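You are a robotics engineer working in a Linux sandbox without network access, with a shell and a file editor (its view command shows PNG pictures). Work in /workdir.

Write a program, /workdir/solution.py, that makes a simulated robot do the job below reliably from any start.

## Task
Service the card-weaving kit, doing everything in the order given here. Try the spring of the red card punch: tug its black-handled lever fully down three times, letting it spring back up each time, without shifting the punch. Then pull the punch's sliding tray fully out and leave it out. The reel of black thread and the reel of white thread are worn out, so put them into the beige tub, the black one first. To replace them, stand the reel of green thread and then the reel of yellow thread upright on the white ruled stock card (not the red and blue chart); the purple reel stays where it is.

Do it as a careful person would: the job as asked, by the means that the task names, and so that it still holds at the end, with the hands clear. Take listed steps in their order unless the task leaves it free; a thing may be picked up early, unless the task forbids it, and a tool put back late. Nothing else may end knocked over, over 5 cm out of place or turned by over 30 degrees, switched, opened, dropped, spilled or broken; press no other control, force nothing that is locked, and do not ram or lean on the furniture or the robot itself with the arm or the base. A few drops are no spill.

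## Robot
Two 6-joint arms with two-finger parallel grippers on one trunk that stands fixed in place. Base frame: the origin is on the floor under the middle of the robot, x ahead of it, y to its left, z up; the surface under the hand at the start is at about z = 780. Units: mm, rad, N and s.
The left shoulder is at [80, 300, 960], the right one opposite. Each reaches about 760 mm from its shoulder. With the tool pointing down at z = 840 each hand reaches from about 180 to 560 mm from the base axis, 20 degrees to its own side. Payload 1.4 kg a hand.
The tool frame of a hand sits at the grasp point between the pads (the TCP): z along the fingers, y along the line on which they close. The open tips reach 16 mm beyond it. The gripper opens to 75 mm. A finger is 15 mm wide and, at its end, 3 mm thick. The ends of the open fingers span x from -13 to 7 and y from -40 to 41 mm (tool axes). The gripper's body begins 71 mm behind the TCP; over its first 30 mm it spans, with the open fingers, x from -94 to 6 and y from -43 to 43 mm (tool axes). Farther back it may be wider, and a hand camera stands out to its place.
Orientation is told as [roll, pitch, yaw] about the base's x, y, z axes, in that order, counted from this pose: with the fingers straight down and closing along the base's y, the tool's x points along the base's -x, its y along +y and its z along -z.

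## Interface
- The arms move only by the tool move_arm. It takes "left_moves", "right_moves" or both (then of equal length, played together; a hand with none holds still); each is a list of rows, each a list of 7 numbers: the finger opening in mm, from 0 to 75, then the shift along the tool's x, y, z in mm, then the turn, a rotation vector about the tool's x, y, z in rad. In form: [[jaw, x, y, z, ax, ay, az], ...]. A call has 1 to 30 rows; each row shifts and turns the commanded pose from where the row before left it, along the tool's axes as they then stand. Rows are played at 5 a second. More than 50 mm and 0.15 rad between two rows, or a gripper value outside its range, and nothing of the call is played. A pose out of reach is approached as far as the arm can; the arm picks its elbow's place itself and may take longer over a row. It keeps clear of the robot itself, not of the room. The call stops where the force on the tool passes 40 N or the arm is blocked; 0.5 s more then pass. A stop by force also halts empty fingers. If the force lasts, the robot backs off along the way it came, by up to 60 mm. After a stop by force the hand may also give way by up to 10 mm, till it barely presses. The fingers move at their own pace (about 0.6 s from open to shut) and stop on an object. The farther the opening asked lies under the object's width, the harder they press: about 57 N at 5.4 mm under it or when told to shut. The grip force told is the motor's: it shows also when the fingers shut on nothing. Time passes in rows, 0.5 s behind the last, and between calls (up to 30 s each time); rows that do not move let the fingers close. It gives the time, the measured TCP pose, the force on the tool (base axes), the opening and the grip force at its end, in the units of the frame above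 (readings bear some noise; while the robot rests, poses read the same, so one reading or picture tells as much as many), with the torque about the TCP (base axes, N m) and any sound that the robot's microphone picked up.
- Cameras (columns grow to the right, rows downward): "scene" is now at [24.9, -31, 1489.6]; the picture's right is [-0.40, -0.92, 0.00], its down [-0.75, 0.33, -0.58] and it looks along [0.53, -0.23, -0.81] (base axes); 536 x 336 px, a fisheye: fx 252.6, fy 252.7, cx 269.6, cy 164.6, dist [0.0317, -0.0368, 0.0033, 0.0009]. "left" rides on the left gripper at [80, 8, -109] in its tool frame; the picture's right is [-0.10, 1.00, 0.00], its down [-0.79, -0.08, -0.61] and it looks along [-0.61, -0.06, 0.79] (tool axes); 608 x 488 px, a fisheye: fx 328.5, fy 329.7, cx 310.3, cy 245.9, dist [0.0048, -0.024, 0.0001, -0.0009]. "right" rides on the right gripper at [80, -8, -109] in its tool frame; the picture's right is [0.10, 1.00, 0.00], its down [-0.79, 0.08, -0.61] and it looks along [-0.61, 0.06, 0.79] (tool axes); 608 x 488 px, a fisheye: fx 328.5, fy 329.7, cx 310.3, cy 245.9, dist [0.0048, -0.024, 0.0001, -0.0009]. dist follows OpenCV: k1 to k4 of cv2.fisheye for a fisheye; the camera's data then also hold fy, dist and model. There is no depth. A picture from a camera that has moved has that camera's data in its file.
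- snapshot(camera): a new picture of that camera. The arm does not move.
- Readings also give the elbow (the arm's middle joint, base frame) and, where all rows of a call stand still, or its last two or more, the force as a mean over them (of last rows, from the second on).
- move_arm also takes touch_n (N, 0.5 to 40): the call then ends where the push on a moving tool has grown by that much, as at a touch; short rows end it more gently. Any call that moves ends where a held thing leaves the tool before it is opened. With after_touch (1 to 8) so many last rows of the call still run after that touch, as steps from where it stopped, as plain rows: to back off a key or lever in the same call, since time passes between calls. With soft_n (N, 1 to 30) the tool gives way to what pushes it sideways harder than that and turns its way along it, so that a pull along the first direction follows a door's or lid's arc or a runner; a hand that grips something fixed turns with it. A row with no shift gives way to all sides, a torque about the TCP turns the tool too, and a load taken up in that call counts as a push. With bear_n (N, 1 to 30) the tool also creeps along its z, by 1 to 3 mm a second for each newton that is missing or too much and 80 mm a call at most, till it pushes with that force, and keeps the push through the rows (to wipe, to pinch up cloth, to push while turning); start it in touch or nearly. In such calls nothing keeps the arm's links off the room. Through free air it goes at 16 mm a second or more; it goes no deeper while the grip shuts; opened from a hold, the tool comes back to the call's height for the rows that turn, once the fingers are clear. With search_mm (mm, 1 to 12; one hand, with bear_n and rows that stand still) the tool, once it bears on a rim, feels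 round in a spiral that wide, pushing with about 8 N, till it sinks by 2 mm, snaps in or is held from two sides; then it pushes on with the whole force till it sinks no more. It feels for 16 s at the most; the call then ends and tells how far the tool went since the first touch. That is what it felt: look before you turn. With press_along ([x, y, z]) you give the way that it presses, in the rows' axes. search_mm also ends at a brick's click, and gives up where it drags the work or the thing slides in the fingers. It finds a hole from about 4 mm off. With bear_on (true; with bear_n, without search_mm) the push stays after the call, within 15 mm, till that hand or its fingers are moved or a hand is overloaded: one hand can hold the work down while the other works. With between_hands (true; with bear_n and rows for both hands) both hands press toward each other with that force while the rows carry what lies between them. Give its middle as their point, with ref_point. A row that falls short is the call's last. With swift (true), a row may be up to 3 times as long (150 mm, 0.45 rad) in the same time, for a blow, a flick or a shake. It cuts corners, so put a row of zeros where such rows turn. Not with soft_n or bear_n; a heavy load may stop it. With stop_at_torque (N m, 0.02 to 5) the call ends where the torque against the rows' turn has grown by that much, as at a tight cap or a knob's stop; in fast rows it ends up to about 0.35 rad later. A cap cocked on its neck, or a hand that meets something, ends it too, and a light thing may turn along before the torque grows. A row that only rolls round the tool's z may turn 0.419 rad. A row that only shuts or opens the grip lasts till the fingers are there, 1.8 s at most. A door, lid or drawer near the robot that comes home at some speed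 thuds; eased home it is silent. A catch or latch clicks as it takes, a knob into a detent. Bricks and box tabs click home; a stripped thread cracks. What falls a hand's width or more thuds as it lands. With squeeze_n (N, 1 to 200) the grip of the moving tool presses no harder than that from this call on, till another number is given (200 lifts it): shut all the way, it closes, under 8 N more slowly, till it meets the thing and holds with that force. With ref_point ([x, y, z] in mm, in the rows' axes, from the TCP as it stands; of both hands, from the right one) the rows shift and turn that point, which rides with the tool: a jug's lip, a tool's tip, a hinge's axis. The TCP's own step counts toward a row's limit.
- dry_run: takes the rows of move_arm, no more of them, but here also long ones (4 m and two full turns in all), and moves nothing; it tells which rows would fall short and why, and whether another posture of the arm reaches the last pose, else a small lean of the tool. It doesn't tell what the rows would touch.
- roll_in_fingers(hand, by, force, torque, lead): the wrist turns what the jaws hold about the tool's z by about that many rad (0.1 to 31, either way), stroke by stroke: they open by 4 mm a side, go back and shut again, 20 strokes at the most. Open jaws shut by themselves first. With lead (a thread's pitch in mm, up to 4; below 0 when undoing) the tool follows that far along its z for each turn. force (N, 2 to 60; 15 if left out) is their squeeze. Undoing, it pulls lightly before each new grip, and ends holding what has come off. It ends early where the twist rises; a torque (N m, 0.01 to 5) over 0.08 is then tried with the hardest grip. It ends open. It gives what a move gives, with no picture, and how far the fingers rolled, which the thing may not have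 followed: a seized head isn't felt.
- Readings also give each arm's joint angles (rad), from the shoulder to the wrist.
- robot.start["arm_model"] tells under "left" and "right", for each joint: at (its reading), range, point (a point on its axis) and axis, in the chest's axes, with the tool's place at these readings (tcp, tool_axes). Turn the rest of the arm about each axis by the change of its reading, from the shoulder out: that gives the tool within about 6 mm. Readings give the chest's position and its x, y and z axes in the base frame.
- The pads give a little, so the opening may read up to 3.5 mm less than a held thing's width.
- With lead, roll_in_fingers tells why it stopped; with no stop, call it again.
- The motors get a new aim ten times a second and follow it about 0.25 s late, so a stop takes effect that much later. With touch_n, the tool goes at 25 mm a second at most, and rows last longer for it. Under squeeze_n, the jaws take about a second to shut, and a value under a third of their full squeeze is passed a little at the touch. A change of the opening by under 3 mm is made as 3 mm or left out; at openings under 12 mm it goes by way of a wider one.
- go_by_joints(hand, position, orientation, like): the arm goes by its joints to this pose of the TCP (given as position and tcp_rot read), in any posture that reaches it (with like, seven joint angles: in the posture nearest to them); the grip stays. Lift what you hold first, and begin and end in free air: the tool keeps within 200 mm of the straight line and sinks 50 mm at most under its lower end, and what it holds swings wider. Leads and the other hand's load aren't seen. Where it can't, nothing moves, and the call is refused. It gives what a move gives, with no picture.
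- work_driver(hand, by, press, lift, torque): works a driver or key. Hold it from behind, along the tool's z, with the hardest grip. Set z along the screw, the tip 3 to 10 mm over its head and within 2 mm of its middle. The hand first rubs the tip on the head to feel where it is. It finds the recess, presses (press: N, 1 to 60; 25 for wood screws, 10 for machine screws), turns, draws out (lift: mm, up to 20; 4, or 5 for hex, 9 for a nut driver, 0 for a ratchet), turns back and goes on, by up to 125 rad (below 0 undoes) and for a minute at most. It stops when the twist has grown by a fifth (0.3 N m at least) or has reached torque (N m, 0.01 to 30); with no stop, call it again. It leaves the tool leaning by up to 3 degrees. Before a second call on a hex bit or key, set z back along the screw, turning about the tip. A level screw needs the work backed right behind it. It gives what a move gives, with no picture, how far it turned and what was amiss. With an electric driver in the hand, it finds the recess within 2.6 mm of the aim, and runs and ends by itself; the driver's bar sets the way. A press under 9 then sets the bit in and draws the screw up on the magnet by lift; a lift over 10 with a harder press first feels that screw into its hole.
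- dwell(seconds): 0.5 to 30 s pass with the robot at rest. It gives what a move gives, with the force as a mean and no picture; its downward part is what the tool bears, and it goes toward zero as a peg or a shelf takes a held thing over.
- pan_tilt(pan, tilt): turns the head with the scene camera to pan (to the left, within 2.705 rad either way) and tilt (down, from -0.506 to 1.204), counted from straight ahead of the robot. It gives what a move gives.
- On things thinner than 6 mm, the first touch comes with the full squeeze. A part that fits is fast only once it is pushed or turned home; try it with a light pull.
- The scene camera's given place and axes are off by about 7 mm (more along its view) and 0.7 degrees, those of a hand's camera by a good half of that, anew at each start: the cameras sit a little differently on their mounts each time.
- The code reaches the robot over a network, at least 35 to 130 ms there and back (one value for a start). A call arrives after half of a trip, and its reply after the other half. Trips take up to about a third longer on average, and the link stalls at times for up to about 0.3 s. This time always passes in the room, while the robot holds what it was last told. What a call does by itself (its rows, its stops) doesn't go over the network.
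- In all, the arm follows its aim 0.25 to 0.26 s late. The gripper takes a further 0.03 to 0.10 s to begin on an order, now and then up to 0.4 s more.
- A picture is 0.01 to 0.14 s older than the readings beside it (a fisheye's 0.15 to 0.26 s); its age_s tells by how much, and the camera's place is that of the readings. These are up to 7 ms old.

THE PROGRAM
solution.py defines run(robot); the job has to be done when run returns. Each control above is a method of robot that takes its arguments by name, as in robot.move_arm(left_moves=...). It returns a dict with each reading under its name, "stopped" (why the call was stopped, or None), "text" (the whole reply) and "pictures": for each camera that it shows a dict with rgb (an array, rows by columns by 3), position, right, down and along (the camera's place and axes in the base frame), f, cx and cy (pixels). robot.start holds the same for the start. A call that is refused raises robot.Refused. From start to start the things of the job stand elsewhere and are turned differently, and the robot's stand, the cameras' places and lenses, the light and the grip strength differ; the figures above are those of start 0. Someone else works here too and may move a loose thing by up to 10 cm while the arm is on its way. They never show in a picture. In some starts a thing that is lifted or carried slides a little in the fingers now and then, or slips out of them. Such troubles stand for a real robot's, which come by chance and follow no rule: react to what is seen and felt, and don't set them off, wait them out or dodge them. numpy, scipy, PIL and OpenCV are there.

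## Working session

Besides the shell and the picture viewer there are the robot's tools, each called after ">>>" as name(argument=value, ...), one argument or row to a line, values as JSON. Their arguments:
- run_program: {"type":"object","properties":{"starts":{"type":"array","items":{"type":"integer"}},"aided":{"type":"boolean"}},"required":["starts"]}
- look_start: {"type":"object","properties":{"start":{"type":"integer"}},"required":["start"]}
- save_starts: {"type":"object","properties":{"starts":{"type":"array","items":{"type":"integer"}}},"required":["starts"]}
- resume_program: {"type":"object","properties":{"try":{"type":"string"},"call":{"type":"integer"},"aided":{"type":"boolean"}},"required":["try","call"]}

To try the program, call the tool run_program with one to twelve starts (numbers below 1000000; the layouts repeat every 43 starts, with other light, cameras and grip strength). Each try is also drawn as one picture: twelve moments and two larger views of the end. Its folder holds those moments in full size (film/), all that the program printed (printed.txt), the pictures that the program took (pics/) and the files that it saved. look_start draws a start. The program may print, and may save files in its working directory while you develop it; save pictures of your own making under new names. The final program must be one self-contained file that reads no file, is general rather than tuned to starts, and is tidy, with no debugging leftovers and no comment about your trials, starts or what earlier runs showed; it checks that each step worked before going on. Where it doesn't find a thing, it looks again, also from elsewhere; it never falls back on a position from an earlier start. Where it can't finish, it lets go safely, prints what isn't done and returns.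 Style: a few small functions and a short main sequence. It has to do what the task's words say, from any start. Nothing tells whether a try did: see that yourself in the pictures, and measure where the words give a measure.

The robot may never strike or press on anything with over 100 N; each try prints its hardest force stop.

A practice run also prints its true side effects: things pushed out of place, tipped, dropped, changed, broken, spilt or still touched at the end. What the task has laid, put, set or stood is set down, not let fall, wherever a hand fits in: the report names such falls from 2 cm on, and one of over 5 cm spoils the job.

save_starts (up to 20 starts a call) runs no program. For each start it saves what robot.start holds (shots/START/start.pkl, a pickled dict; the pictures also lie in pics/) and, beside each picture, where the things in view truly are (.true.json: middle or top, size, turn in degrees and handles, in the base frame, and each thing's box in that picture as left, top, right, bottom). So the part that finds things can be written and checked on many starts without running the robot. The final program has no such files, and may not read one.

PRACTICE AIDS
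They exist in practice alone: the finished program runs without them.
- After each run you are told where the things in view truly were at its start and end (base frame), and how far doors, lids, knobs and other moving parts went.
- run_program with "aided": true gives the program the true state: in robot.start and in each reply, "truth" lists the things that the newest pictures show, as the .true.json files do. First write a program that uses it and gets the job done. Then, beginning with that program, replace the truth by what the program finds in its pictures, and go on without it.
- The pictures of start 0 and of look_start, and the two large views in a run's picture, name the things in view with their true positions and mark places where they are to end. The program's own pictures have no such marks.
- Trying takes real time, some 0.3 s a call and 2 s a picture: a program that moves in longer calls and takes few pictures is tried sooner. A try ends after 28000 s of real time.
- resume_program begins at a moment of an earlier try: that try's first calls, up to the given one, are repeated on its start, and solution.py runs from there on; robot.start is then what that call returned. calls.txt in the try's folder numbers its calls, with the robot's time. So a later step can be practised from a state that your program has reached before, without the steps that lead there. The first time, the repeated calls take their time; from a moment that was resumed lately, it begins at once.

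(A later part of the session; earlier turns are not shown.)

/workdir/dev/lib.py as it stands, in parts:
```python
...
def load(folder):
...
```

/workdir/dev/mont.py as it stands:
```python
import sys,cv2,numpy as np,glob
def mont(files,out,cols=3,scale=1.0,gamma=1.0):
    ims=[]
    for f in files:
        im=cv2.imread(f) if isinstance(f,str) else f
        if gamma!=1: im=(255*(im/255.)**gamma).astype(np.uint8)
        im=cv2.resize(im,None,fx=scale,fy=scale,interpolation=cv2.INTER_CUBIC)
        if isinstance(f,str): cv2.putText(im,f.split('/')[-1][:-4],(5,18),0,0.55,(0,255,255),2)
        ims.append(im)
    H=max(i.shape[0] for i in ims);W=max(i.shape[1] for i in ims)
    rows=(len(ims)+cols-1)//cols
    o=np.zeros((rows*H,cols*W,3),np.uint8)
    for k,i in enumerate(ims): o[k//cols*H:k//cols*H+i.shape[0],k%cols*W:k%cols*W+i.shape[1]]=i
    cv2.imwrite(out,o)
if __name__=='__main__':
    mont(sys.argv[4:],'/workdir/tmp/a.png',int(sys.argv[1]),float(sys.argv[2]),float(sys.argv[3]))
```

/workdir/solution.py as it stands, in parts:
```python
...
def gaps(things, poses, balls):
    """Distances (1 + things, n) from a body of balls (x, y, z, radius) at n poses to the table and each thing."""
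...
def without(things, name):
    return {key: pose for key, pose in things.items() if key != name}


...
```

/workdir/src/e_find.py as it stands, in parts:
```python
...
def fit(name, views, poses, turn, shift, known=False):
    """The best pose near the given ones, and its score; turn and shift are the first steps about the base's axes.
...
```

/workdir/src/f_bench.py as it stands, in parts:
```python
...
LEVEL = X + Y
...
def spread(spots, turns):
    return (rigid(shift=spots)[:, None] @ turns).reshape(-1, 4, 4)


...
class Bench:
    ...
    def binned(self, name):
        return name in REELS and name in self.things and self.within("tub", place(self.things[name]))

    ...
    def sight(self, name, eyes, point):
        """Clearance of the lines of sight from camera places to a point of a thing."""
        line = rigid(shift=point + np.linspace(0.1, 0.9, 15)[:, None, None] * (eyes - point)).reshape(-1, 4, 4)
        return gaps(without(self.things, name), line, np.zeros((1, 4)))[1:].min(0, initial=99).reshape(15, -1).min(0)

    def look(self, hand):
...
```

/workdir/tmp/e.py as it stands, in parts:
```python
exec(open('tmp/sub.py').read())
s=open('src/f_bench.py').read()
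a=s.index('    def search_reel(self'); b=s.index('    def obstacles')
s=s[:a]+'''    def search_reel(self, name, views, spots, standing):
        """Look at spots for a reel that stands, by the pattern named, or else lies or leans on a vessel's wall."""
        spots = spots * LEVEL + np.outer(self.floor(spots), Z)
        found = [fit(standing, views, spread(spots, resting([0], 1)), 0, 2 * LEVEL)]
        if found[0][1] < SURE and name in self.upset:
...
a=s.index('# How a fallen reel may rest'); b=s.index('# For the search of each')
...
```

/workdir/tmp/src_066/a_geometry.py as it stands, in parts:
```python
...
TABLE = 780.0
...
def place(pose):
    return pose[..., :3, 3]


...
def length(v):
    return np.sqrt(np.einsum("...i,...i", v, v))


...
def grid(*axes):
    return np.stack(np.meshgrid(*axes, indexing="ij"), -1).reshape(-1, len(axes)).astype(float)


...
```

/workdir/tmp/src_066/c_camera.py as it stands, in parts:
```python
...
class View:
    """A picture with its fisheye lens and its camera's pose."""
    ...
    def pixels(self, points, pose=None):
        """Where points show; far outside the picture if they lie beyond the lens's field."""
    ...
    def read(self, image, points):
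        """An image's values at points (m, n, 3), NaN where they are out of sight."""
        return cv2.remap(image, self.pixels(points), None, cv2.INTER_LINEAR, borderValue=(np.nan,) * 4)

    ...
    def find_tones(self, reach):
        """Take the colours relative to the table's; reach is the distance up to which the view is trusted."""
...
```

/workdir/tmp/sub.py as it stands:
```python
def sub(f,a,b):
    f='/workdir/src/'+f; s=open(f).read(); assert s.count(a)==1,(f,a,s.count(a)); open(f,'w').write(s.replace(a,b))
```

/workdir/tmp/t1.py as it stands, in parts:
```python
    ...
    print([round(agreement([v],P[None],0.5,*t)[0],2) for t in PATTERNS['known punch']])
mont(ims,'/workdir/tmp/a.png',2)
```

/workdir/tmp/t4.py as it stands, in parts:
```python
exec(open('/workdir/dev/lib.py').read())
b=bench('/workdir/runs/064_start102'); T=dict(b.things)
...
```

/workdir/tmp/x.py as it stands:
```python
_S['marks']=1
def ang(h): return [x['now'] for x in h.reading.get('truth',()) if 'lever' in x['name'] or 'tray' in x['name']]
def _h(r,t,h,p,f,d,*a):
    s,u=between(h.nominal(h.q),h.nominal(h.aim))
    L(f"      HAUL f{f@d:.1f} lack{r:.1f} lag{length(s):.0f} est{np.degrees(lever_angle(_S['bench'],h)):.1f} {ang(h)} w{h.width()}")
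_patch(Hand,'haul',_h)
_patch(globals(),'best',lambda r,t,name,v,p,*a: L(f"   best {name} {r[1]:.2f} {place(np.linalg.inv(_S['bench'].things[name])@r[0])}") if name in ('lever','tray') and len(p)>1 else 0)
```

View /workdir/runs/068_start113/film.png

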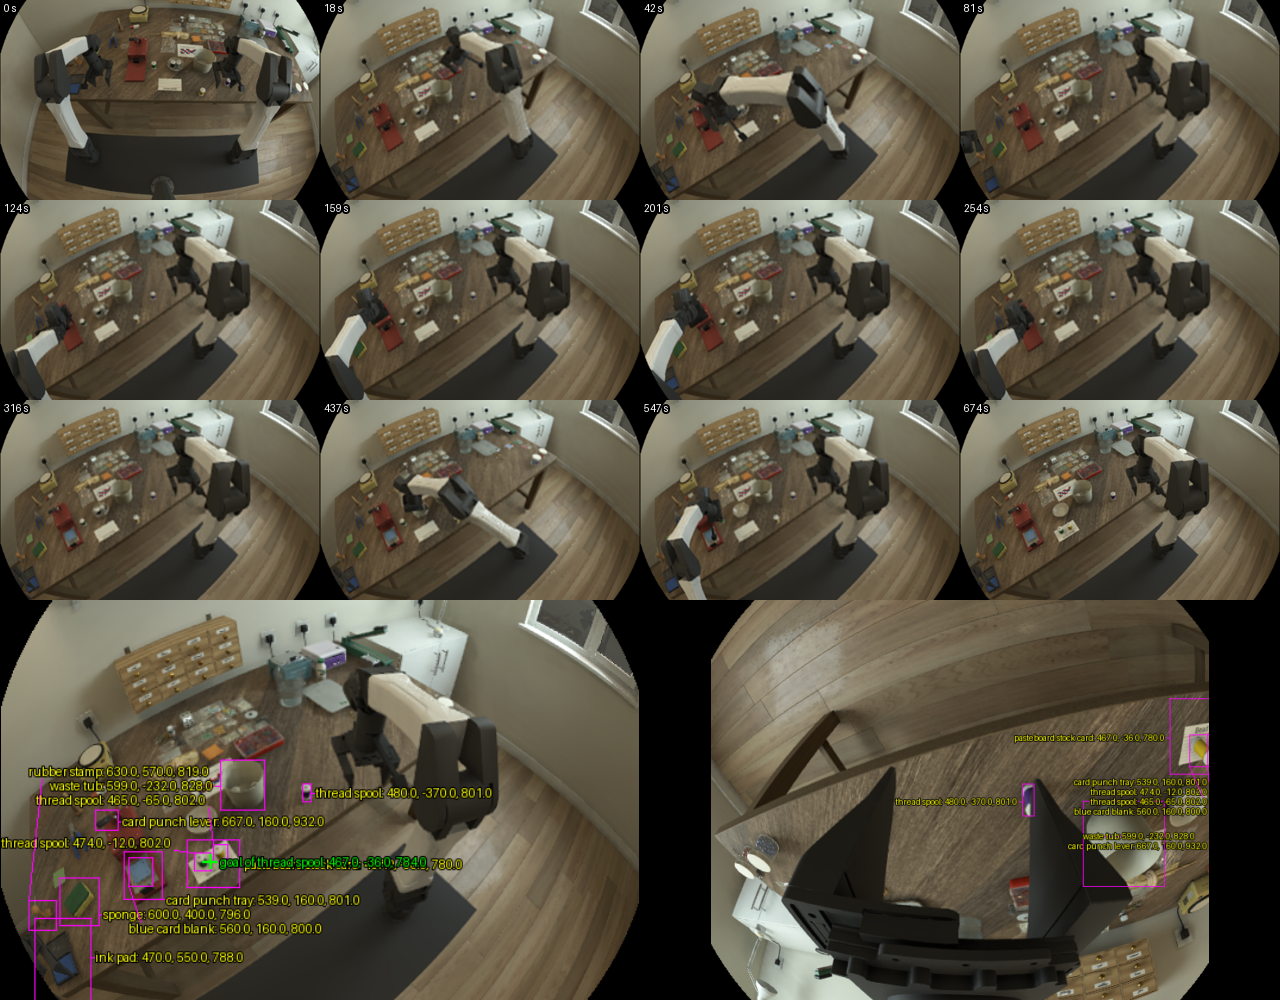

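```bash
cd /workdir; ls runs/068_start113 runs/068_start113/film; ls runs/068_start113/pics | tail -30; cat runs/068_start11*/printed.txt
```

```text
runs/068_start113:
calls.txt
film
film.png
pics
printed.txt
solution.py

runs/068_start113/film:
00_0s.png
01_18s.png
02_42s.png
03_81s.png
04_124s.png
05_159s.png
06_201s.png
07_254s.png
08_316s.png
09_437s.png
10_547s.png
11_674s.png
322_left.json
322_left.png
328_left.json
328_left.png
345_left.json
345_left.png
349_left.json
349_left.png
368_right.json
368_right.png
371_right.json
371_right.png
374_right.json
374_right.png
377_right.json
377_right.png
383_right.json
383_right.png
391_right.json
391_right.png
395_right.json
395_right.png
412_right.json
412_right.png
415_right.json
415_right.png
418_right.json
418_right.png
421_right.json
421_right.png
```

```bash
cd /workdir; cat runs/068_start113/pics/421_right.json | head -c 700; echo; cat > dev/endcheck.py <<'E'
"""usage: endcheck.py run:tubx,tuby:cardx,cardy ... ; crops of the last near views of the tub and the card"""
import sys; exec(open('/workdir/dev/lib.py').read())
rows=[]
for arg in sys.argv[1:]:
    run,tub,card=arg.split(':'); f=glob.glob(f'/workdir/runs/*_start{run}')[0] if len(glob.glob(f'/workdir/runs/*_start{run}'))==1 else sorted(glob.glob(f'/workdir/runs/*_start{run}'))[-1]
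    vs=[]
    for j in sorted(glob.glob(f+'/pics/*.json')):
        if 'scene' in j or 'true' in j: continue
        d=json.load(open(j)); d['rgb']=cv2.imread(j[:-4]+'png'); v=View(d); v.n=os.path.basename(j)[:-5]; vs.append(v)
    cells=[]
    for xy,z,count,r in ((tub,830,3,95),(card,795,1,105)):
        p=np.array([*map(float,xy.split(',')),z]); good=[v for v in vs if length(v.pixels(p[None])[0]-(310,170))<115 and length(place(v.pose)-p)<345]
        for v in ([None]*count+good)[-count:]:
            if v is None: cells.append(np.zeros((240,240,3),np.uint8)); continue
            u=v.pixels(p[None])[0].astype(int)+200; im=cv2.copyMakeBorder(v.rgb,200,200,200,200,0)[u[1]-r:u[1]+r,u[0]-r:u[0]+r]
            im=np.ascontiguousarray((255*(cv2.resize(im,(240,240),interpolation=cv2.INTER_CUBIC)/255.)**0.75).astype(np.uint8)[::-1,::-1])
            cv2.putText(im,f'{run} {v.n}',(3,14),0,0.5,(0,255,255),1); cells.append(im)
    rows.append(np.hstack(cells))
cv2.imwrite('/workdir/tmp/a.png',np.vstack(rows))
E
python3 dev/endcheck.py 112:609,-329:527,-82 113:599,-232:467,-36 114:604,-243:452,19
```

```text
{"position": [333.9, -93.0, 1051.7], "right": [-0.545, 0.8384, -0.0107], "down": [0.4778, 0.321, 0.8177], "along": [0.689, 0.4405, -0.5755], "f": 328.5, "cx": 310.3, "cy": 245.9, "fy": 329.7, "dist": [0.0048, -0.024, 0.0001, -0.0009], "model": "fisheye", "age_s": 0.22}
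```

View /workdir/tmp/a.png

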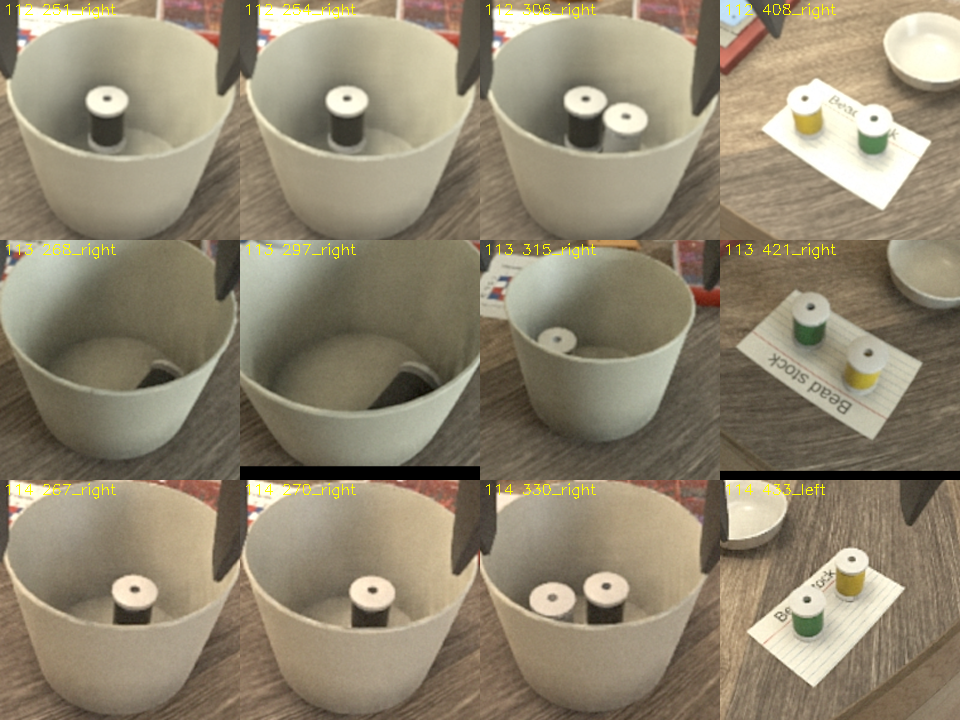

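>>> run_program(
  starts=[33,34,35,36,37],
)

```text
start 33: the program ran to its end; ended at 666 s after 377 calls; force stops 0; side effects: none; picture: runs/069_start33/film.png
truly, at the start (base frame, mm): card punch lever middle [717.0, 160.0, 932.0], turned to -0.0 degrees (shut 0.0, open 36.0); card punch tray middle [709.0, 160.0, 801.0], slid to 0.0 (shut 0.0, open 120.0); thread spool middle [640.0, -54.0, 805.0], turned -90.0 degrees; waste tub middle [613.0, -219.0, 828.0], turned 106.0 degrees; thread spool middle [640.0, -86.0, 805.0], turned -90.0 degrees; thread spool middle [435.0, 103.0, 801.0], turned 146.0 degrees; pasteboard stock card middle [466.0, -88.0, 780.0], turned 114.0 degrees; thread spool middle [481.0, -264.0, 801.0], turned 170.0 degrees; thread spool middle [530.0, -370.0, 801.0], turned -90.0 degrees; sponge middle [650.0, 400.0, 796.0]; ink pad middle [520.0, 550.0, 788.0], turned -90.0 degrees; bead dish middle [640.0, -70.0, 796.0], turned -90.0 degrees; card punch middle [680.0, 160.0, 827.0], turned -90.0 degrees; rubber stamp middle [680.0, 570.0, 819.0], turned -90.0 degrees; card punch ram middle [779.0, 160.0, 839.0], slid to -0.0 (shut 0.0, open 10.0); threading chart middle [783.0, -180.0, 780.0], its own corners [[727.0, -90.0, 780.0], [721.0, -265.0, 780.0], [839.0, -270.0, 780.0], [845.0, -94.0, 780.0]], 100% lying open
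truly, at the end (base frame, mm): card punch lever middle [717.0, 160.0, 932.0], turned to -0.0 degrees (shut 0.0, open 36.0); card punch tray middle [589.0, 160.0, 801.0], slid to 120.0 (shut 0.0, open 120.0); thread spool middle [609.0, -294.0, 805.0], turned 109.0 degrees; waste tub middle [589.0, -288.0, 828.0], turned 106.0 degrees; thread spool middle [453.0, -63.0, 802.0], turned 135.0 degrees; pasteboard stock card middle [466.0, -88.0, 780.0], turned 114.0 degrees; thread spool middle [480.0, -113.0, 802.0], turned -170.0 degrees; thread spool middle [530.0, -370.0, 801.0], turned -90.0 degrees; ink pad middle [520.0, 550.0, 788.0], turned -90.0 degrees; sponge middle [650.0, 400.0, 796.0]; blue card blank middle [610.0, 160.0, 800.0], turned -90.0 degrees
truly, parts that move: card punch lever turns from 0 (shut) to 36 (open) degrees: -0 at the start, -0 to 29.4 on the way, -0 at the end; card punch tray slides from 0 (shut) to 120 (open) mm: 0 at the start, 0 to 120 on the way, 120 at the end; card punch ram slides from 0 (shut) to 10 (open) mm: -0 at the start, -0 to 8 on the way, -0 at the end; bead box lid turns from 0 (shut) to 170 (open) degrees: -0 at the start, -0 to -0 on the way, -0 at the end

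start 34: the program ran to its end; ended at 672 s after 380 calls; force stops 0; side effects: none; picture: runs/069_start34/film.png
truly, at the start (base frame, mm): card punch lever middle [717.0, 110.0, 932.0], turned to -0.0 degrees (shut 0.0, open 36.0); card punch tray middle [709.0, 110.0, 801.0], slid to 0.0 (shut 0.0, open 120.0); thread spool middle [640.0, -104.0, 805.0], turned -90.0 degrees; waste tub middle [592.0, -308.0, 828.0], turned -86.0 degrees; thread spool middle [640.0, -136.0, 805.0], turned -90.0 degrees; thread spool middle [626.0, -34.0, 801.0], turned -12.0 degrees; pasteboard stock card middle [485.0, -56.0, 780.0], turned 178.0 degrees; thread spool middle [485.0, -208.0, 801.0], turned -36.0 degrees; thread spool middle [530.0, -420.0, 801.0], turned -90.0 degrees; ink pad middle [520.0, 500.0, 788.0], turned -90.0 degrees; sponge middle [650.0, 350.0, 796.0]; bead dish middle [640.0, -120.0, 796.0], turned -90.0 degrees; rubber stamp middle [680.0, 520.0, 819.0], turned -90.0 degrees; card punch middle [680.0, 110.0, 827.0], turned -90.0 degrees; threading chart middle [783.0, -230.0, 780.0], its own corners [[727.0, -140.0, 780.0], [721.0, -315.0, 780.0], [839.0, -320.0, 780.0], [845.0, -144.0, 780.0]], 100% lying open; green card blank middle [790.0, 425.0, 780.0], turned -95.0 degrees
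truly, at the end (base frame, mm): card punch lever middle [717.0, 110.0, 932.0], turned to -0.0 degrees (shut 0.0, open 36.0); card punch tray middle [589.0, 110.0, 801.0], slid to 120.0 (shut 0.0, open 120.0); thread spool middle [558.0, -310.0, 805.0], turned 126.0 degrees; waste tub middle [536.0, -305.0, 828.0], turned -85.0 degrees; thread spool middle [462.0, -60.0, 802.0], turned -22.0 degrees; pasteboard stock card middle [485.0, -56.0, 780.0], turned 178.0 degrees; thread spool middle [523.0, -55.0, 802.0], turned -6.0 degrees; thread spool middle [530.0, -420.0, 801.0], turned -90.0 degrees; ink pad middle [520.0, 500.0, 788.0], turned -90.0 degrees; sponge middle [650.0, 350.0, 796.0]; rubber stamp middle [680.0, 520.0, 819.0], turned -90.0 degrees
truly, parts that move: card punch lever turns from 0 (shut) to 36 (open) degrees: -0 at the start, -0 to 29.4 on the way, -0 at the end; card punch tray slides from 0 (shut) to 120 (open) mm: 0 at the start, 0 to 120 on the way, 120 at the end; card punch ram slides from 0 (shut) to 10 (open) mm: -0 at the start, -0 to 8 on the way, -0 at the end; bead box lid turns from 0 (shut) to 170 (open) degrees: -0 at the start, -0 to -0 on the way, -0 at the end

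start 35: the program ran to its end; ended at 663 s after 375 calls; force stops 0; side effects: none; picture: runs/069_start35/film.png
truly, at the start (base frame, mm): card punch lever middle [617.0, 210.0, 932.0], turned to -0.0 degrees (shut 0.0, open 36.0); card punch tray middle [609.0, 210.0, 801.0], slid to 0.0 (shut 0.0, open 120.0); thread spool middle [540.0, -4.0, 805.0], turned -90.0 degrees; waste tub middle [576.0, -190.0, 828.0], turned 165.0 degrees; thread spool middle [540.0, -36.0, 805.0], turned -90.0 degrees; thread spool middle [390.0, 167.0, 801.0], turned 148.0 degrees; pasteboard stock card middle [381.0, -4.0, 780.0], turned 170.0 degrees; thread spool middle [402.0, -139.0, 801.0], turned -166.0 degrees; thread spool middle [430.0, -320.0, 801.0], turned -90.0 degrees; sponge middle [550.0, 450.0, 796.0]; card punch middle [580.0, 210.0, 827.0], turned -90.0 degrees; card punch ram middle [679.0, 210.0, 839.0], slid to -0.0 (shut 0.0, open 10.0); ink pad middle [420.0, 600.0, 788.0], turned -90.0 degrees; bead dish middle [540.0, -20.0, 796.0], turned -90.0 degrees; bead box lid middle [721.0, -327.0, 805.0], turned to -0.0 degrees (shut 0.0, open 170.0); red bead box middle [721.0, -330.0, 792.0], turned -91.0 degrees
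truly, at the end (base frame, mm): card punch lever middle [617.0, 210.0, 932.0], turned to -0.0 degrees (shut 0.0, open 36.0); card punch tray middle [489.0, 210.0, 801.0], slid to 120.0 (shut 0.0, open 120.0); thread spool middle [600.0, -204.0, 806.0], turned -174.0 degrees; waste tub middle [576.0, -190.0, 828.0], turned 165.0 degrees; thread spool middle [352.0, 1.0, 802.0], turned 118.0 degrees; pasteboard stock card middle [381.0, -4.0, 780.0], turned 170.0 degrees; thread spool middle [411.0, -5.0, 802.0], turned -155.0 degrees; thread spool middle [430.0, -320.0, 801.0], turned -90.0 degrees; ink pad middle [420.0, 600.0, 788.0], turned -90.0 degrees; sponge middle [550.0, 450.0, 796.0]; blue card blank middle [510.0, 210.0, 800.0], turned -90.0 degrees; rubber stamp middle [580.0, 620.0, 819.0], turned -90.0 degrees; card punch middle [580.0, 210.0, 827.0], turned -90.0 degrees
truly, parts that move: card punch lever turns from 0 (shut) to 36 (open) degrees: -0 at the start, -0 to 29.4 on the way, -0 at the end; card punch tray slides from 0 (shut) to 120 (open) mm: 0 at the start, 0 to 120 on the way, 120 at the end; card punch ram slides from 0 (shut) to 10 (open) mm: -0 at the start, -0 to 8 on the way, -0 at the end; bead box lid turns from 0 (shut) to 170 (open) degrees: -0 at the start, -0 to -0 on the way, -0 at the end

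start 36: the program ran to its end; ended at 695 s after 383 calls; force stops 0; side effects: none; picture: runs/069_start36/film.png
truly, at the start (base frame, mm): card punch lever middle [667.0, 160.0, 932.0], turned to -0.0 degrees (shut 0.0, open 36.0); card punch tray middle [659.0, 160.0, 801.0], slid to 0.0 (shut 0.0, open 120.0); thread spool middle [590.0, -54.0, 805.0], turned -90.0 degrees; waste tub middle [482.0, -248.0, 828.0], turned 177.0 degrees; thread spool middle [590.0, -86.0, 805.0], turned -90.0 degrees; thread spool middle [584.0, 46.0, 801.0], turned 107.0 degrees; pasteboard stock card middle [423.0, 0.0, 780.0], turned 156.0 degrees; thread spool middle [455.0, -143.0, 801.0], turned -180.0 degrees; thread spool middle [480.0, -370.0, 801.0], turned -90.0 degrees; sponge middle [600.0, 400.0, 796.0]; ink pad middle [470.0, 550.0, 788.0], turned -90.0 degrees; bead dish middle [590.0, -70.0, 796.0], turned -90.0 degrees; card punch middle [630.0, 160.0, 827.0], turned -90.0 degrees; rubber stamp middle [630.0, 570.0, 819.0], turned -90.0 degrees; card punch ram middle [729.0, 160.0, 839.0], slid to -0.0 (shut 0.0, open 10.0); threading chart middle [733.0, -180.0, 780.0], its own corners [[677.0, -90.0, 780.0], [671.0, -265.0, 780.0], [789.0, -270.0, 780.0], [795.0, -94.0, 780.0]], 100% lying open
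truly, at the end (base frame, mm): card punch lever middle [667.0, 160.0, 932.0], turned to -0.0 degrees (shut 0.0, open 36.0); card punch tray middle [539.0, 160.0, 801.0], slid to 120.0 (shut 0.0, open 120.0); thread spool middle [512.0, -254.0, 805.0], turned 134.0 degrees; waste tub middle [482.0, -248.0, 828.0], turned 177.0 degrees; thread spool middle [473.0, -217.0, 805.0], turned -145.0 degrees; thread spool middle [401.0, 7.0, 802.0], turned 97.0 degrees; pasteboard stock card middle [423.0, 0.0, 780.0], turned 156.0 degrees; thread spool middle [454.0, -13.0, 802.0], turned -170.0 degrees; thread spool middle [480.0, -370.0, 801.0], turned -90.0 degrees; ink pad middle [470.0, 550.0, 788.0], turned -90.0 degrees; sponge middle [600.0, 400.0, 796.0]; blue card blank middle [560.0, 160.0, 800.0], turned -90.0 degrees; rubber stamp middle [630.0, 570.0, 819.0], turned -90.0 degrees
truly, parts that move: card punch lever turns from 0 (shut) to 36 (open) degrees: -0 at the start, -0 to 29.4 on the way, -0 at the end; card punch tray slides from 0 (shut) to 120 (open) mm: 0 at the start, 0 to 120 on the way, 120 at the end; card punch ram slides from 0 (shut) to 10 (open) mm: -0 at the start, -0 to 8 on the way, -0 at the end; bead box lid turns from 0 (shut) to 170 (open) degrees: -0 at the start, -0 to -0 on the way, -0 at the end

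start 37: the program ran to its end; ended at 658 s after 367 calls; force stops 0; side effects: none; picture: runs/069_start37/film.png
truly, at the start (base frame, mm): card punch lever middle [667.0, 110.0, 932.0], turned to -0.0 degrees (shut 0.0, open 36.0); card punch tray middle [659.0, 110.0, 801.0], slid to 0.0 (shut 0.0, open 120.0); thread spool middle [590.0, -104.0, 805.0], turned -90.0 degrees; waste tub middle [606.0, -371.0, 828.0], turned 47.0 degrees; thread spool middle [590.0, -136.0, 805.0], turned -90.0 degrees; thread spool middle [404.0, 154.0, 801.0], turned -52.0 degrees; pasteboard stock card middle [414.0, -120.0, 780.0], turned 88.0 degrees; thread spool middle [447.0, -276.0, 801.0], turned -173.0 degrees; thread spool middle [480.0, -420.0, 801.0], turned -90.0 degrees; sponge middle [600.0, 350.0, 796.0]; ink pad middle [470.0, 500.0, 788.0], turned -90.0 degrees; bead dish middle [590.0, -120.0, 796.0], turned -90.0 degrees; rubber stamp middle [630.0, 520.0, 819.0], turned -90.0 degrees; card punch middle [630.0, 110.0, 827.0], turned -90.0 degrees; threading chart middle [733.0, -230.0, 780.0], its own corners [[677.0, -140.0, 780.0], [671.0, -315.0, 780.0], [789.0, -320.0, 780.0], [795.0, -144.0, 780.0]], 100% lying open; green card blank middle [740.0, 425.0, 780.0], turned -95.0 degrees
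truly, at the end (base frame, mm): card punch lever middle [667.0, 110.0, 932.0], turned to -0.0 degrees (shut 0.0, open 36.0); card punch tray middle [539.0, 110.0, 801.0], slid to 120.0 (shut 0.0, open 120.0); thread spool middle [631.0, -389.0, 805.0], turned 128.0 degrees; waste tub middle [606.0, -371.0, 828.0], turned 47.0 degrees; thread spool middle [415.0, -94.0, 802.0], turned -83.0 degrees; pasteboard stock card middle [414.0, -120.0, 780.0], turned 88.0 degrees; thread spool middle [413.0, -147.0, 802.0], turned -112.0 degrees; thread spool middle [480.0, -420.0, 801.0], turned -90.0 degrees; ink pad middle [470.0, 500.0, 788.0], turned -90.0 degrees; sponge middle [600.0, 350.0, 796.0]; rubber stamp middle [630.0, 520.0, 819.0], turned -90.0 degrees; blue card blank middle [560.0, 110.0, 800.0], turned -90.0 degrees
truly, parts that move: card punch lever turns from 0 (shut) to 36 (open) degrees: -0 at the start, -0 to 29.4 on the way, -0 at the end; card punch tray slides from 0 (shut) to 120 (open) mm: 0 at the start, 0 to 120 on the way, 120 at the end; card punch ram slides from 0 (shut) to 10 (open) mm: -0 at the start, -0 to 8 on the way, -0 at the end; bead box lid turns from 0 (shut) to 170 (open) degrees: -0 at the start, -0 to -0 on the way, -0 at the end
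```

```bash
cd /workdir; python3 dev/endcheck.py 33:589,-288:466,-88 34:536,-305:485,-56 35:576,-190:381,-4 36:482,-248:423,0 37:606,-371:414,-120; cp tmp/a.png tmp/b.png
cat > tmp/tubtrack.py <<'E'
import sys; exec(open('/workdir/dev/lib.py').read())
for run,xy in ((33,(600,-250)),(34,(565,-305))):
    f=f'/workdir/runs/069_start{run}'
    for j in sorted(glob.glob(f+'/pics/*.json')):
        if 'scene' in j or 'true' in j or int(os.path.basename(j)[:3])<150: continue
        d=json.load(open(j)); d['rgb']=cv2.imread(j[:-4]+'png')[...,::-1]; v=View(d); v.find_tones(300)
        p=np.array([*xy,830.])
        if length(v.pixels(p[None])[0]-(310,200))>260 or length(place(v.pose)-p)>450: continue
        pose,s=fit('tub',[v],spread(grid(np.arange(xy[0]-130,xy[0]+130,8),np.arange(xy[1]-130,xy[1]+130,8),[TABLE]),np.eye(4)[None]),0,4*LEVEL)
        if s>0.5: print(run,os.path.basename(j),'camera',place(v.pose).round(),'tub',place(pose).round(),round(s,2))
E
python3 tmp/tubtrack.py
```

```text
33 211_right.json camera [ 439. -256. 1013.] tub [ 591. -292.  780.] 0.68
33 239_right.json camera [ 492. -211.  970.] tub [ 587. -289.  780.] 0.76
33 257_right.json camera [ 428. -295. 1027.] tub [ 590. -292.  780.] 0.72
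33 260_right.json camera [ 428. -295. 1027.] tub [ 590. -291.  780.] 0.73
33 263_right.json camera [ 443. -166.  998.] tub [ 598. -295.  780.] 0.72
33 285_right.json camera [ 451. -265. 1026.] tub [ 587. -292.  780.] 0.68
33 308_right.json camera [ 285. -349.  924.] tub [ 558. -269.  780.] 0.51
33 311_right.json camera [ 572. -295. 1062.] tub [ 591. -288.  780.] 0.54
33 314_right.json camera [ 351. -165. 1036.] tub [ 598. -293.  780.] 0.62
33 363_right.json camera [ 348. -166. 1040.] tub [ 601. -294.  780.] 0.61
33 366_right.json camera [ 336. -140. 1063.] tub [ 597. -290.  780.] 0.61
33 369_right.json camera [ 348. -163. 1039.] tub [ 602. -296.  780.] 0.61
33 372_right.json camera [ 342. -273. 1057.] tub [ 594. -292.  780.] 0.57
33 377_right.json camera [ 359. -270.  942.] tub [ 725. -260.  780.] 0.51
33 412_right.json camera [ 348. -163. 1040.] tub [ 596. -290.  780.] 0.62
33 415_right.json camera [ 348. -168. 1059.] tub [ 597. -297.  780.] 0.65
33 418_right.json camera [ 350. -166. 1040.] tub [ 601. -293.  780.] 0.63
33 421_right.json camera [ 335. -139. 1063.] tub [ 595. -292.  780.] 0.58
34 212_right.json camera [ 428. -319. 1027.] tub [ 598. -300.  780.] 0.77
34 224_right.json camera [ 431. -315. 1030.] tub [ 539. -308.  780.] 0.79
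34 247_right.json camera [ 430. -226.  973.] tub [ 550. -322.  780.] 0.57
34 266_right.json camera [ 389. -313. 1047.] tub [ 540. -306.  780.] 0.79
34 269_right.json camera [ 389. -315. 1047.] tub [ 539. -305.  780.] 0.8
34 292_right.json camera [ 398. -337. 1033.] tub [ 533. -306.  780.] 0.72
34 311_right.json camera [ 329. -285. 1061.] tub [ 550. -303.  780.] 0.67
34 372_right.json camera [ 352. -240. 1055.] tub [ 548. -301.  780.] 0.6
34 378_right.json camera [ 342. -191.  908.] tub [ 513. -316.  780.] 0.55
34 392_right.json camera [ 347. -190.  892.] tub [ 552. -299.  780.] 0.54
```

View /workdir/tmp/b.png

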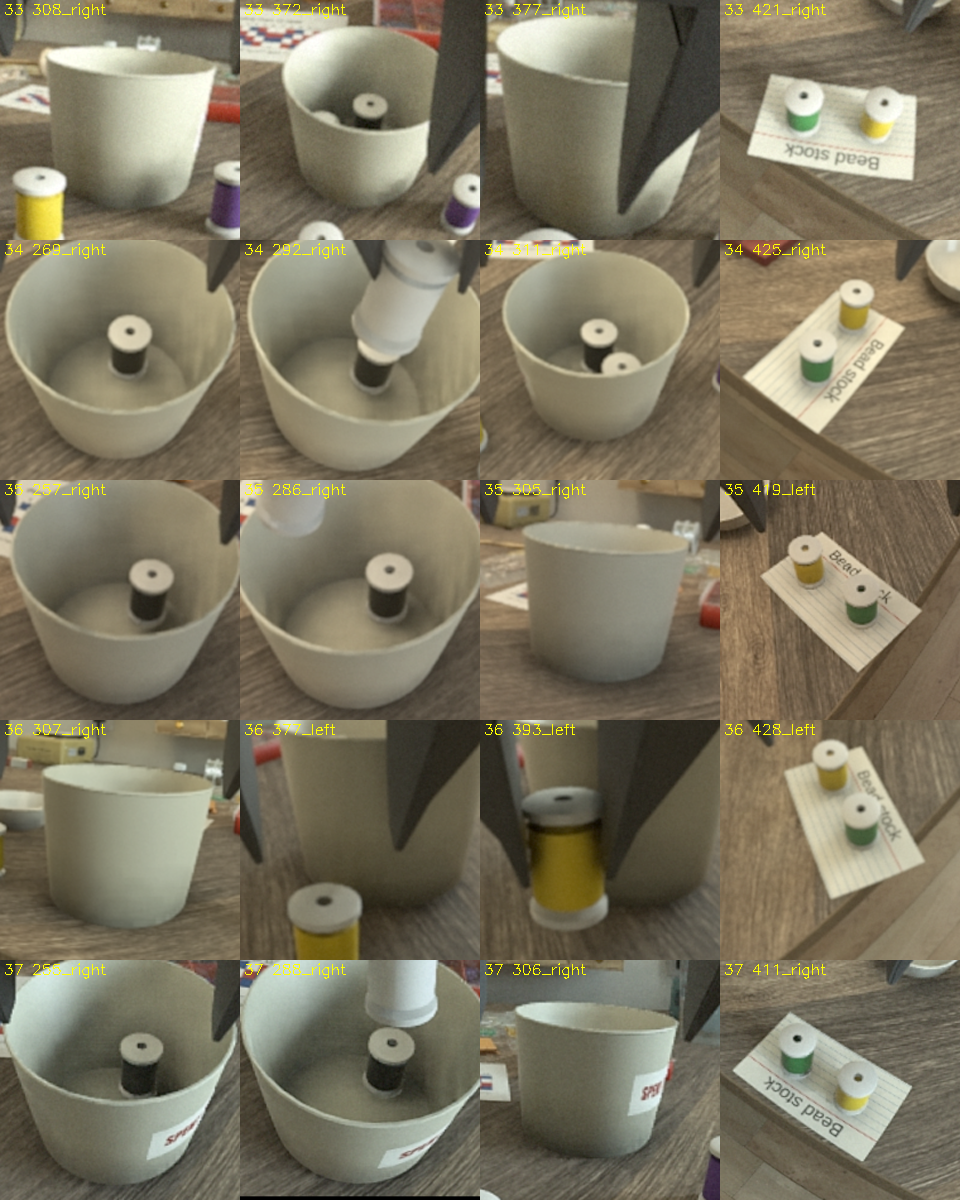

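```bash
cd /workdir; python3 - <<'E'
s=open('dev/endcheck.py').read()
s=s.replace("good=[v for v in vs if length(v.pixels(p[None])[0]-(310,170))<115 and length(place(v.pose)-p)<345]","good=[v for v in vs if length(v.pixels(p[None])[0]-(310,190))<150 and length(place(v.pose)-p)<345 and (z<800 or v.pose[2,3]-p[2]>0.9*length((place(v.pose)-p)[:2]))]")
open('dev/endcheck.py','w').write(s)
E
python3 dev/endcheck.py 33:589,-288:466,-88 35:576,-190:381,-4 36:482,-248:423,0 37:606,-371:414,-120
for f in runs/06[0167]_start*; do echo -n "${f#runs/} "; awk '/set_down>let_go/{n++} n==2 && /arrived>inspect>view_point>travel/ && !/park/ && !d {printf "%s ", $0; d=1} d==1 && /fit tub/ {print $0; d=2}' $f/log.txt | sed -e 's/.*travel[>_a-z]* //' -e 's/F\[.*fit tub v1 n1//' | cut -c1-150; done
```

```text
060_start92 r n6 [ 454.7 -250.3  987.1] y-7 t14 l-0  [ 529.3 -247.4  780. ] yaw0 up1.00 s0.79 moved [0.7 0.8 0. ] 0.1s
060_start93 r n7 [ 550.1 -364.8  946.1] y-3 t22 l-0  [ 614.  -377.1  780. ] yaw0 up1.00 s0.82 moved [-0.6  2.4  0. ] 0.1s
060_start94 r n8 [ 348.3 -310.5  900.6] y2 t54 l0  [ 555.3 -306.1  780. ] yaw0 up1.00 s0.71 moved [25.1  2.7  0. ] 0.1s
060_start95 r n7 [ 504.2 -365.3  971.9] y-2 t24 l-0  [ 609.3 -385.3  780. ] yaw0 up1.00 s0.68 moved [-0.7  0.9  0. ] 0.1s
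060_start97 r n10 [ 552.5 -345.3  973.6] y6 t25 l-0  [ 659.1 -346.8  780. ] yaw0 up1.00 s0.76 moved [-0.2 -0.2  0. ] 0.1s
061_start86 r n5 [ 510.8 -339.3  974.4] y-5 t25 l0  [ 612.4 -358.   780. ] yaw0 up1.00 s0.71 moved [ 0.8 -0.9  0. ] 0.1s
061_start87 r n8 [ 380.1 -249.4  918.9] y21 t51 l-0  [ 538.4 -165.2  780. ] yaw0 up1.00 s0.73 moved [6.7 0.2 0. ] 0.1s
061_start90 r n7 [ 148.2 -662.   927.1] y6 t44 l0  [ 207.9 -816.7  780. ] yaw0 up1.00 s0.62 moved [ 3.9 -0.9  0. ] 0.1s
061_start98 r n7 [ 559.6 -392.1  956.7] y1 t29 l-0  [ 684.9 -412.4  780. ] yaw0 up1.00 s0.63 moved [4.9 1.3 0. ] 0.1s
061_start99 r n5 [ 570.2 -357.6  976.2] y-4 t26 l0  [ 678.4 -371.7  780. ] yaw0 up1.00 s0.76 moved [1.6 1.7 0. ] 0.1s
066_start104 r n6 [ 432.4 -151.6  950. ] y-2 t11 l0  [ 679.2 -247.7  780. ] yaw0 up1.00 s0.73 moved [1.1 0.2 0. ] 0.1s
066_start105 r n7 [ 386.5 -213.2  946.8] y-34 t40 l0  [ 528.8 -268.7  780. ] yaw0 up1.00 s0.69 moved [ 1.6 -2.1  0. ] 0.1s
066_start106 r n5 [ 586.4 -394.9  970. ] y-0 t30 l0  [ 709.4 -415.5  780. ] yaw0 up1.00 s0.78 moved [3.2 0.7 0. ] 0.1s
066_start107 r n7 [ 459.8 -112.3  950.6] y5 t16 l-0  [ 591.8 -301.5  780. ] yaw0 up1.00 s0.77 moved [-2.  -0.3  0. ] 0.1s
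066_start108 r n14 [447.9 -48.4 948.7] y-3 t10 l0  [ 670.3 -218.1  780. ] yaw0 up1.00 s0.77 moved [-13.1 -10.3   0. ] 0.1s
067_start109 r n7 [ 552.8 -296.   964.2] y9 t24 l0  [ 655.1 -280.3  780. ] yaw0 up1.00 s0.75 moved [-2.2 -0.9  0. ] 0.1s
067_start110 r n6 [ 579.6 -399.5  964.2] y1 t30 l0  [ 705.7 -419.5  780. ] yaw0 up1.00 s0.74 moved [3.8 1.4 0. ] 0.1s
067_start111 r n6 [ 559.1 -400.9  977.9] y1 t26 l-0  [ 660.8 -421.   780. ] yaw0 up1.00 s0.83 moved [-3.2  1.5  0. ] 0.1s
```

View /workdir/tmp/a.png

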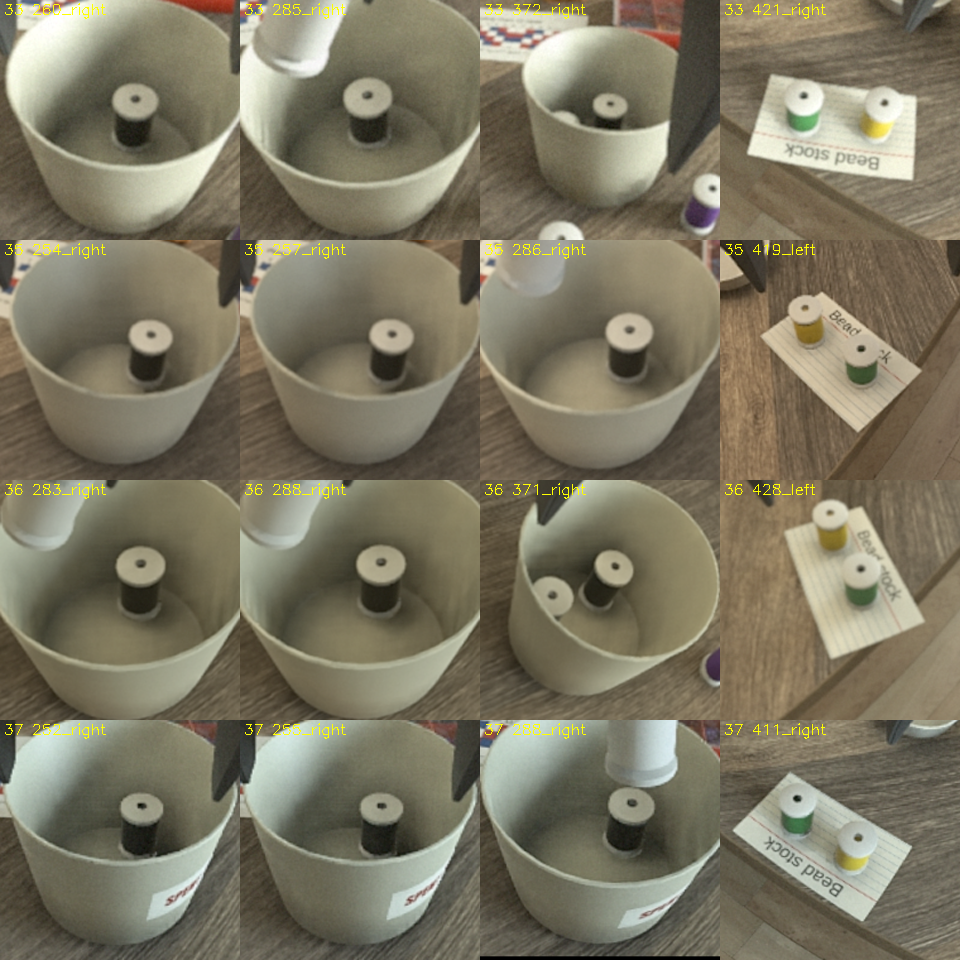

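```bash
cd /workdir; ls runs/069_start35/pics | grep png | tr '\n' ' ' | cut -c400-; echo; ls runs/069_start37/pics | grep png | tr '\n' ' ' | cut -c400-; python3 - <<'E'
import cv2,numpy as np
ims=[cv2.imread(f'/workdir/runs/069_start{r}/pics/{n}_right.png') for r,n in ((35,308),(37,309))]
cv2.imwrite('/workdir/tmp/a.png',np.hstack([(255*(i/255.)**0.75).astype(np.uint8) for i in ims]))
E
```

```text
.png 221_right.png 231_right.png 236_right.png 254_right.png 257_right.png 260_right.png 266_right.png 282_right.png 286_right.png 305_right.png 308_right.png 311_right.png 315_left.png 321_left.png 330_left.png 335_left.png 354_right.png 358_left.png 362_right.png 365_right.png 371_right.png 385_right.png 390_right.png 408_right.png 412_right.png 415_right.png 419_left.png 

.png 217_right.png 228_right.png 234_right.png 252_right.png 255_right.png 259_right.png 265_right.png 284_right.png 288_right.png 306_right.png 310_right.png 313_right.png 317_left.png 322_left.png 337_left.png 341_left.png 358_right.png 362_right.png 365_right.png 368_right.png 373_right.png 382_right.png 386_right.png 402_right.png 405_right.png 408_right.png 411_right.png [ WARN:0@0.017] global loadsave.cpp:275 findDecoder imread_('/workdir/runs/069_start37/pics/309_right.png'): can't open/read file: check file path/integrity
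Traceback (most recent call last):
  File "<stdin>", line 3, in <module>
TypeError: unsupported operand type(s) for /: 'NoneType' and 'float'
```

View /workdir/tmp/a.png

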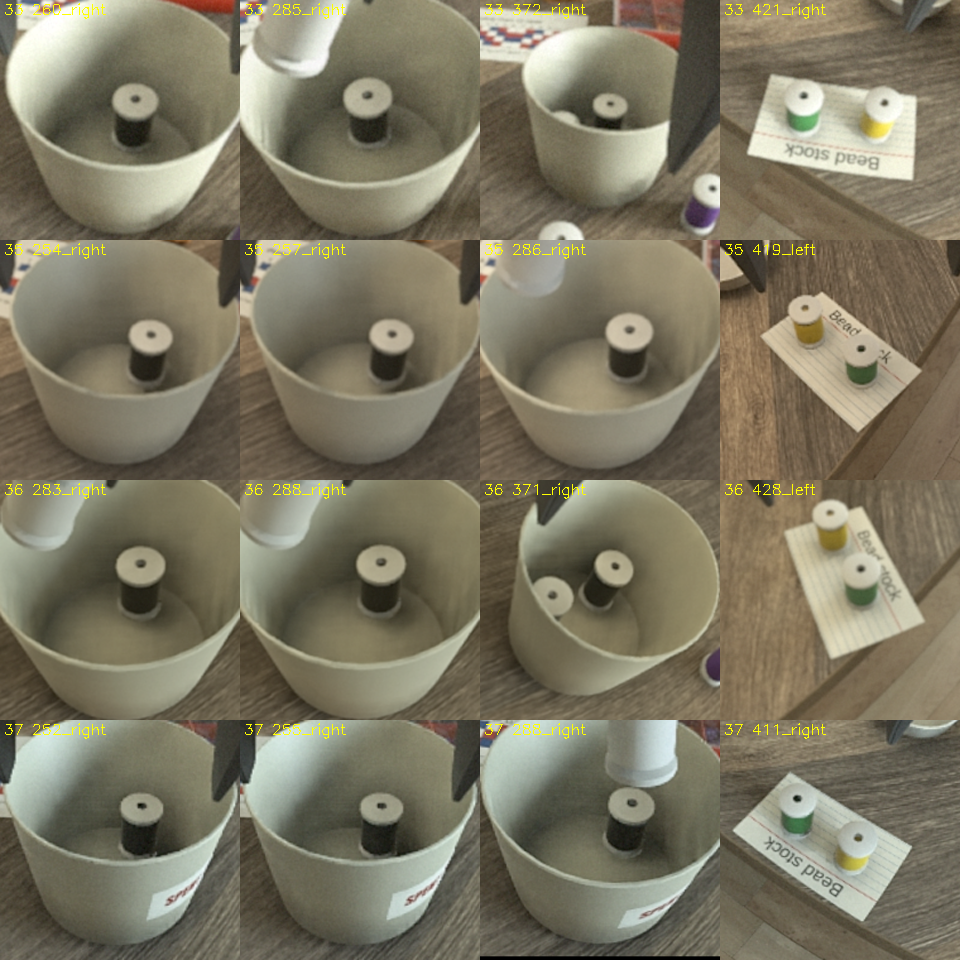

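```bash
cd /workdir; python3 - <<'E'
import cv2,numpy as np
ims=[cv2.imread(f'/workdir/runs/069_start{r}/pics/{n}_right.png') for r,n in ((35,308),(37,310))]
cv2.imwrite('/workdir/tmp/a.png',np.hstack([(255*(i/255.)**0.75).astype(np.uint8) for i in ims]))
E
```

```text
(no output)
```

View /workdir/tmp/a.png

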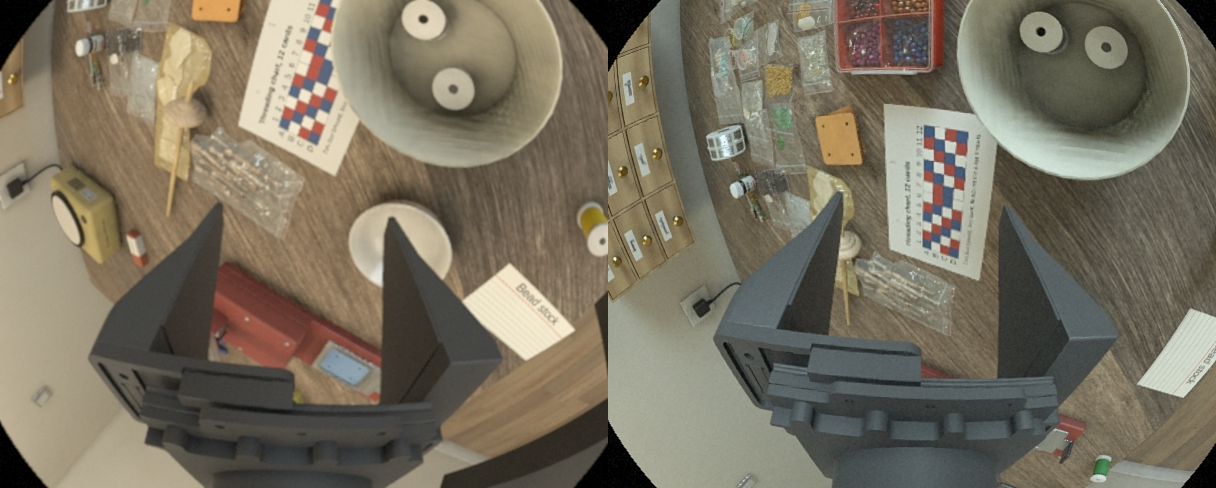

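```bash
cd /workdir; cp solution.py tmp/solution_069.py; python3 - <<'E'
exec(open('tmp/sub.py').read())
sub('f_bench.py','''        return gaps(without(self.things, name), line, np.zeros((1, 4)))[1:].min(0, initial=99).reshape(15, -1).min(0)
''','''        others = {key: pose for key, pose in self.things.items() if key != name and not self.binned(key)}
        return gaps(others, line, np.zeros((1, 4)))[1:].min(0, initial=99).reshape(15, -1).min(0)
''')
E
dev/build.sh tmp/x.py
```

```text
(no output)
```

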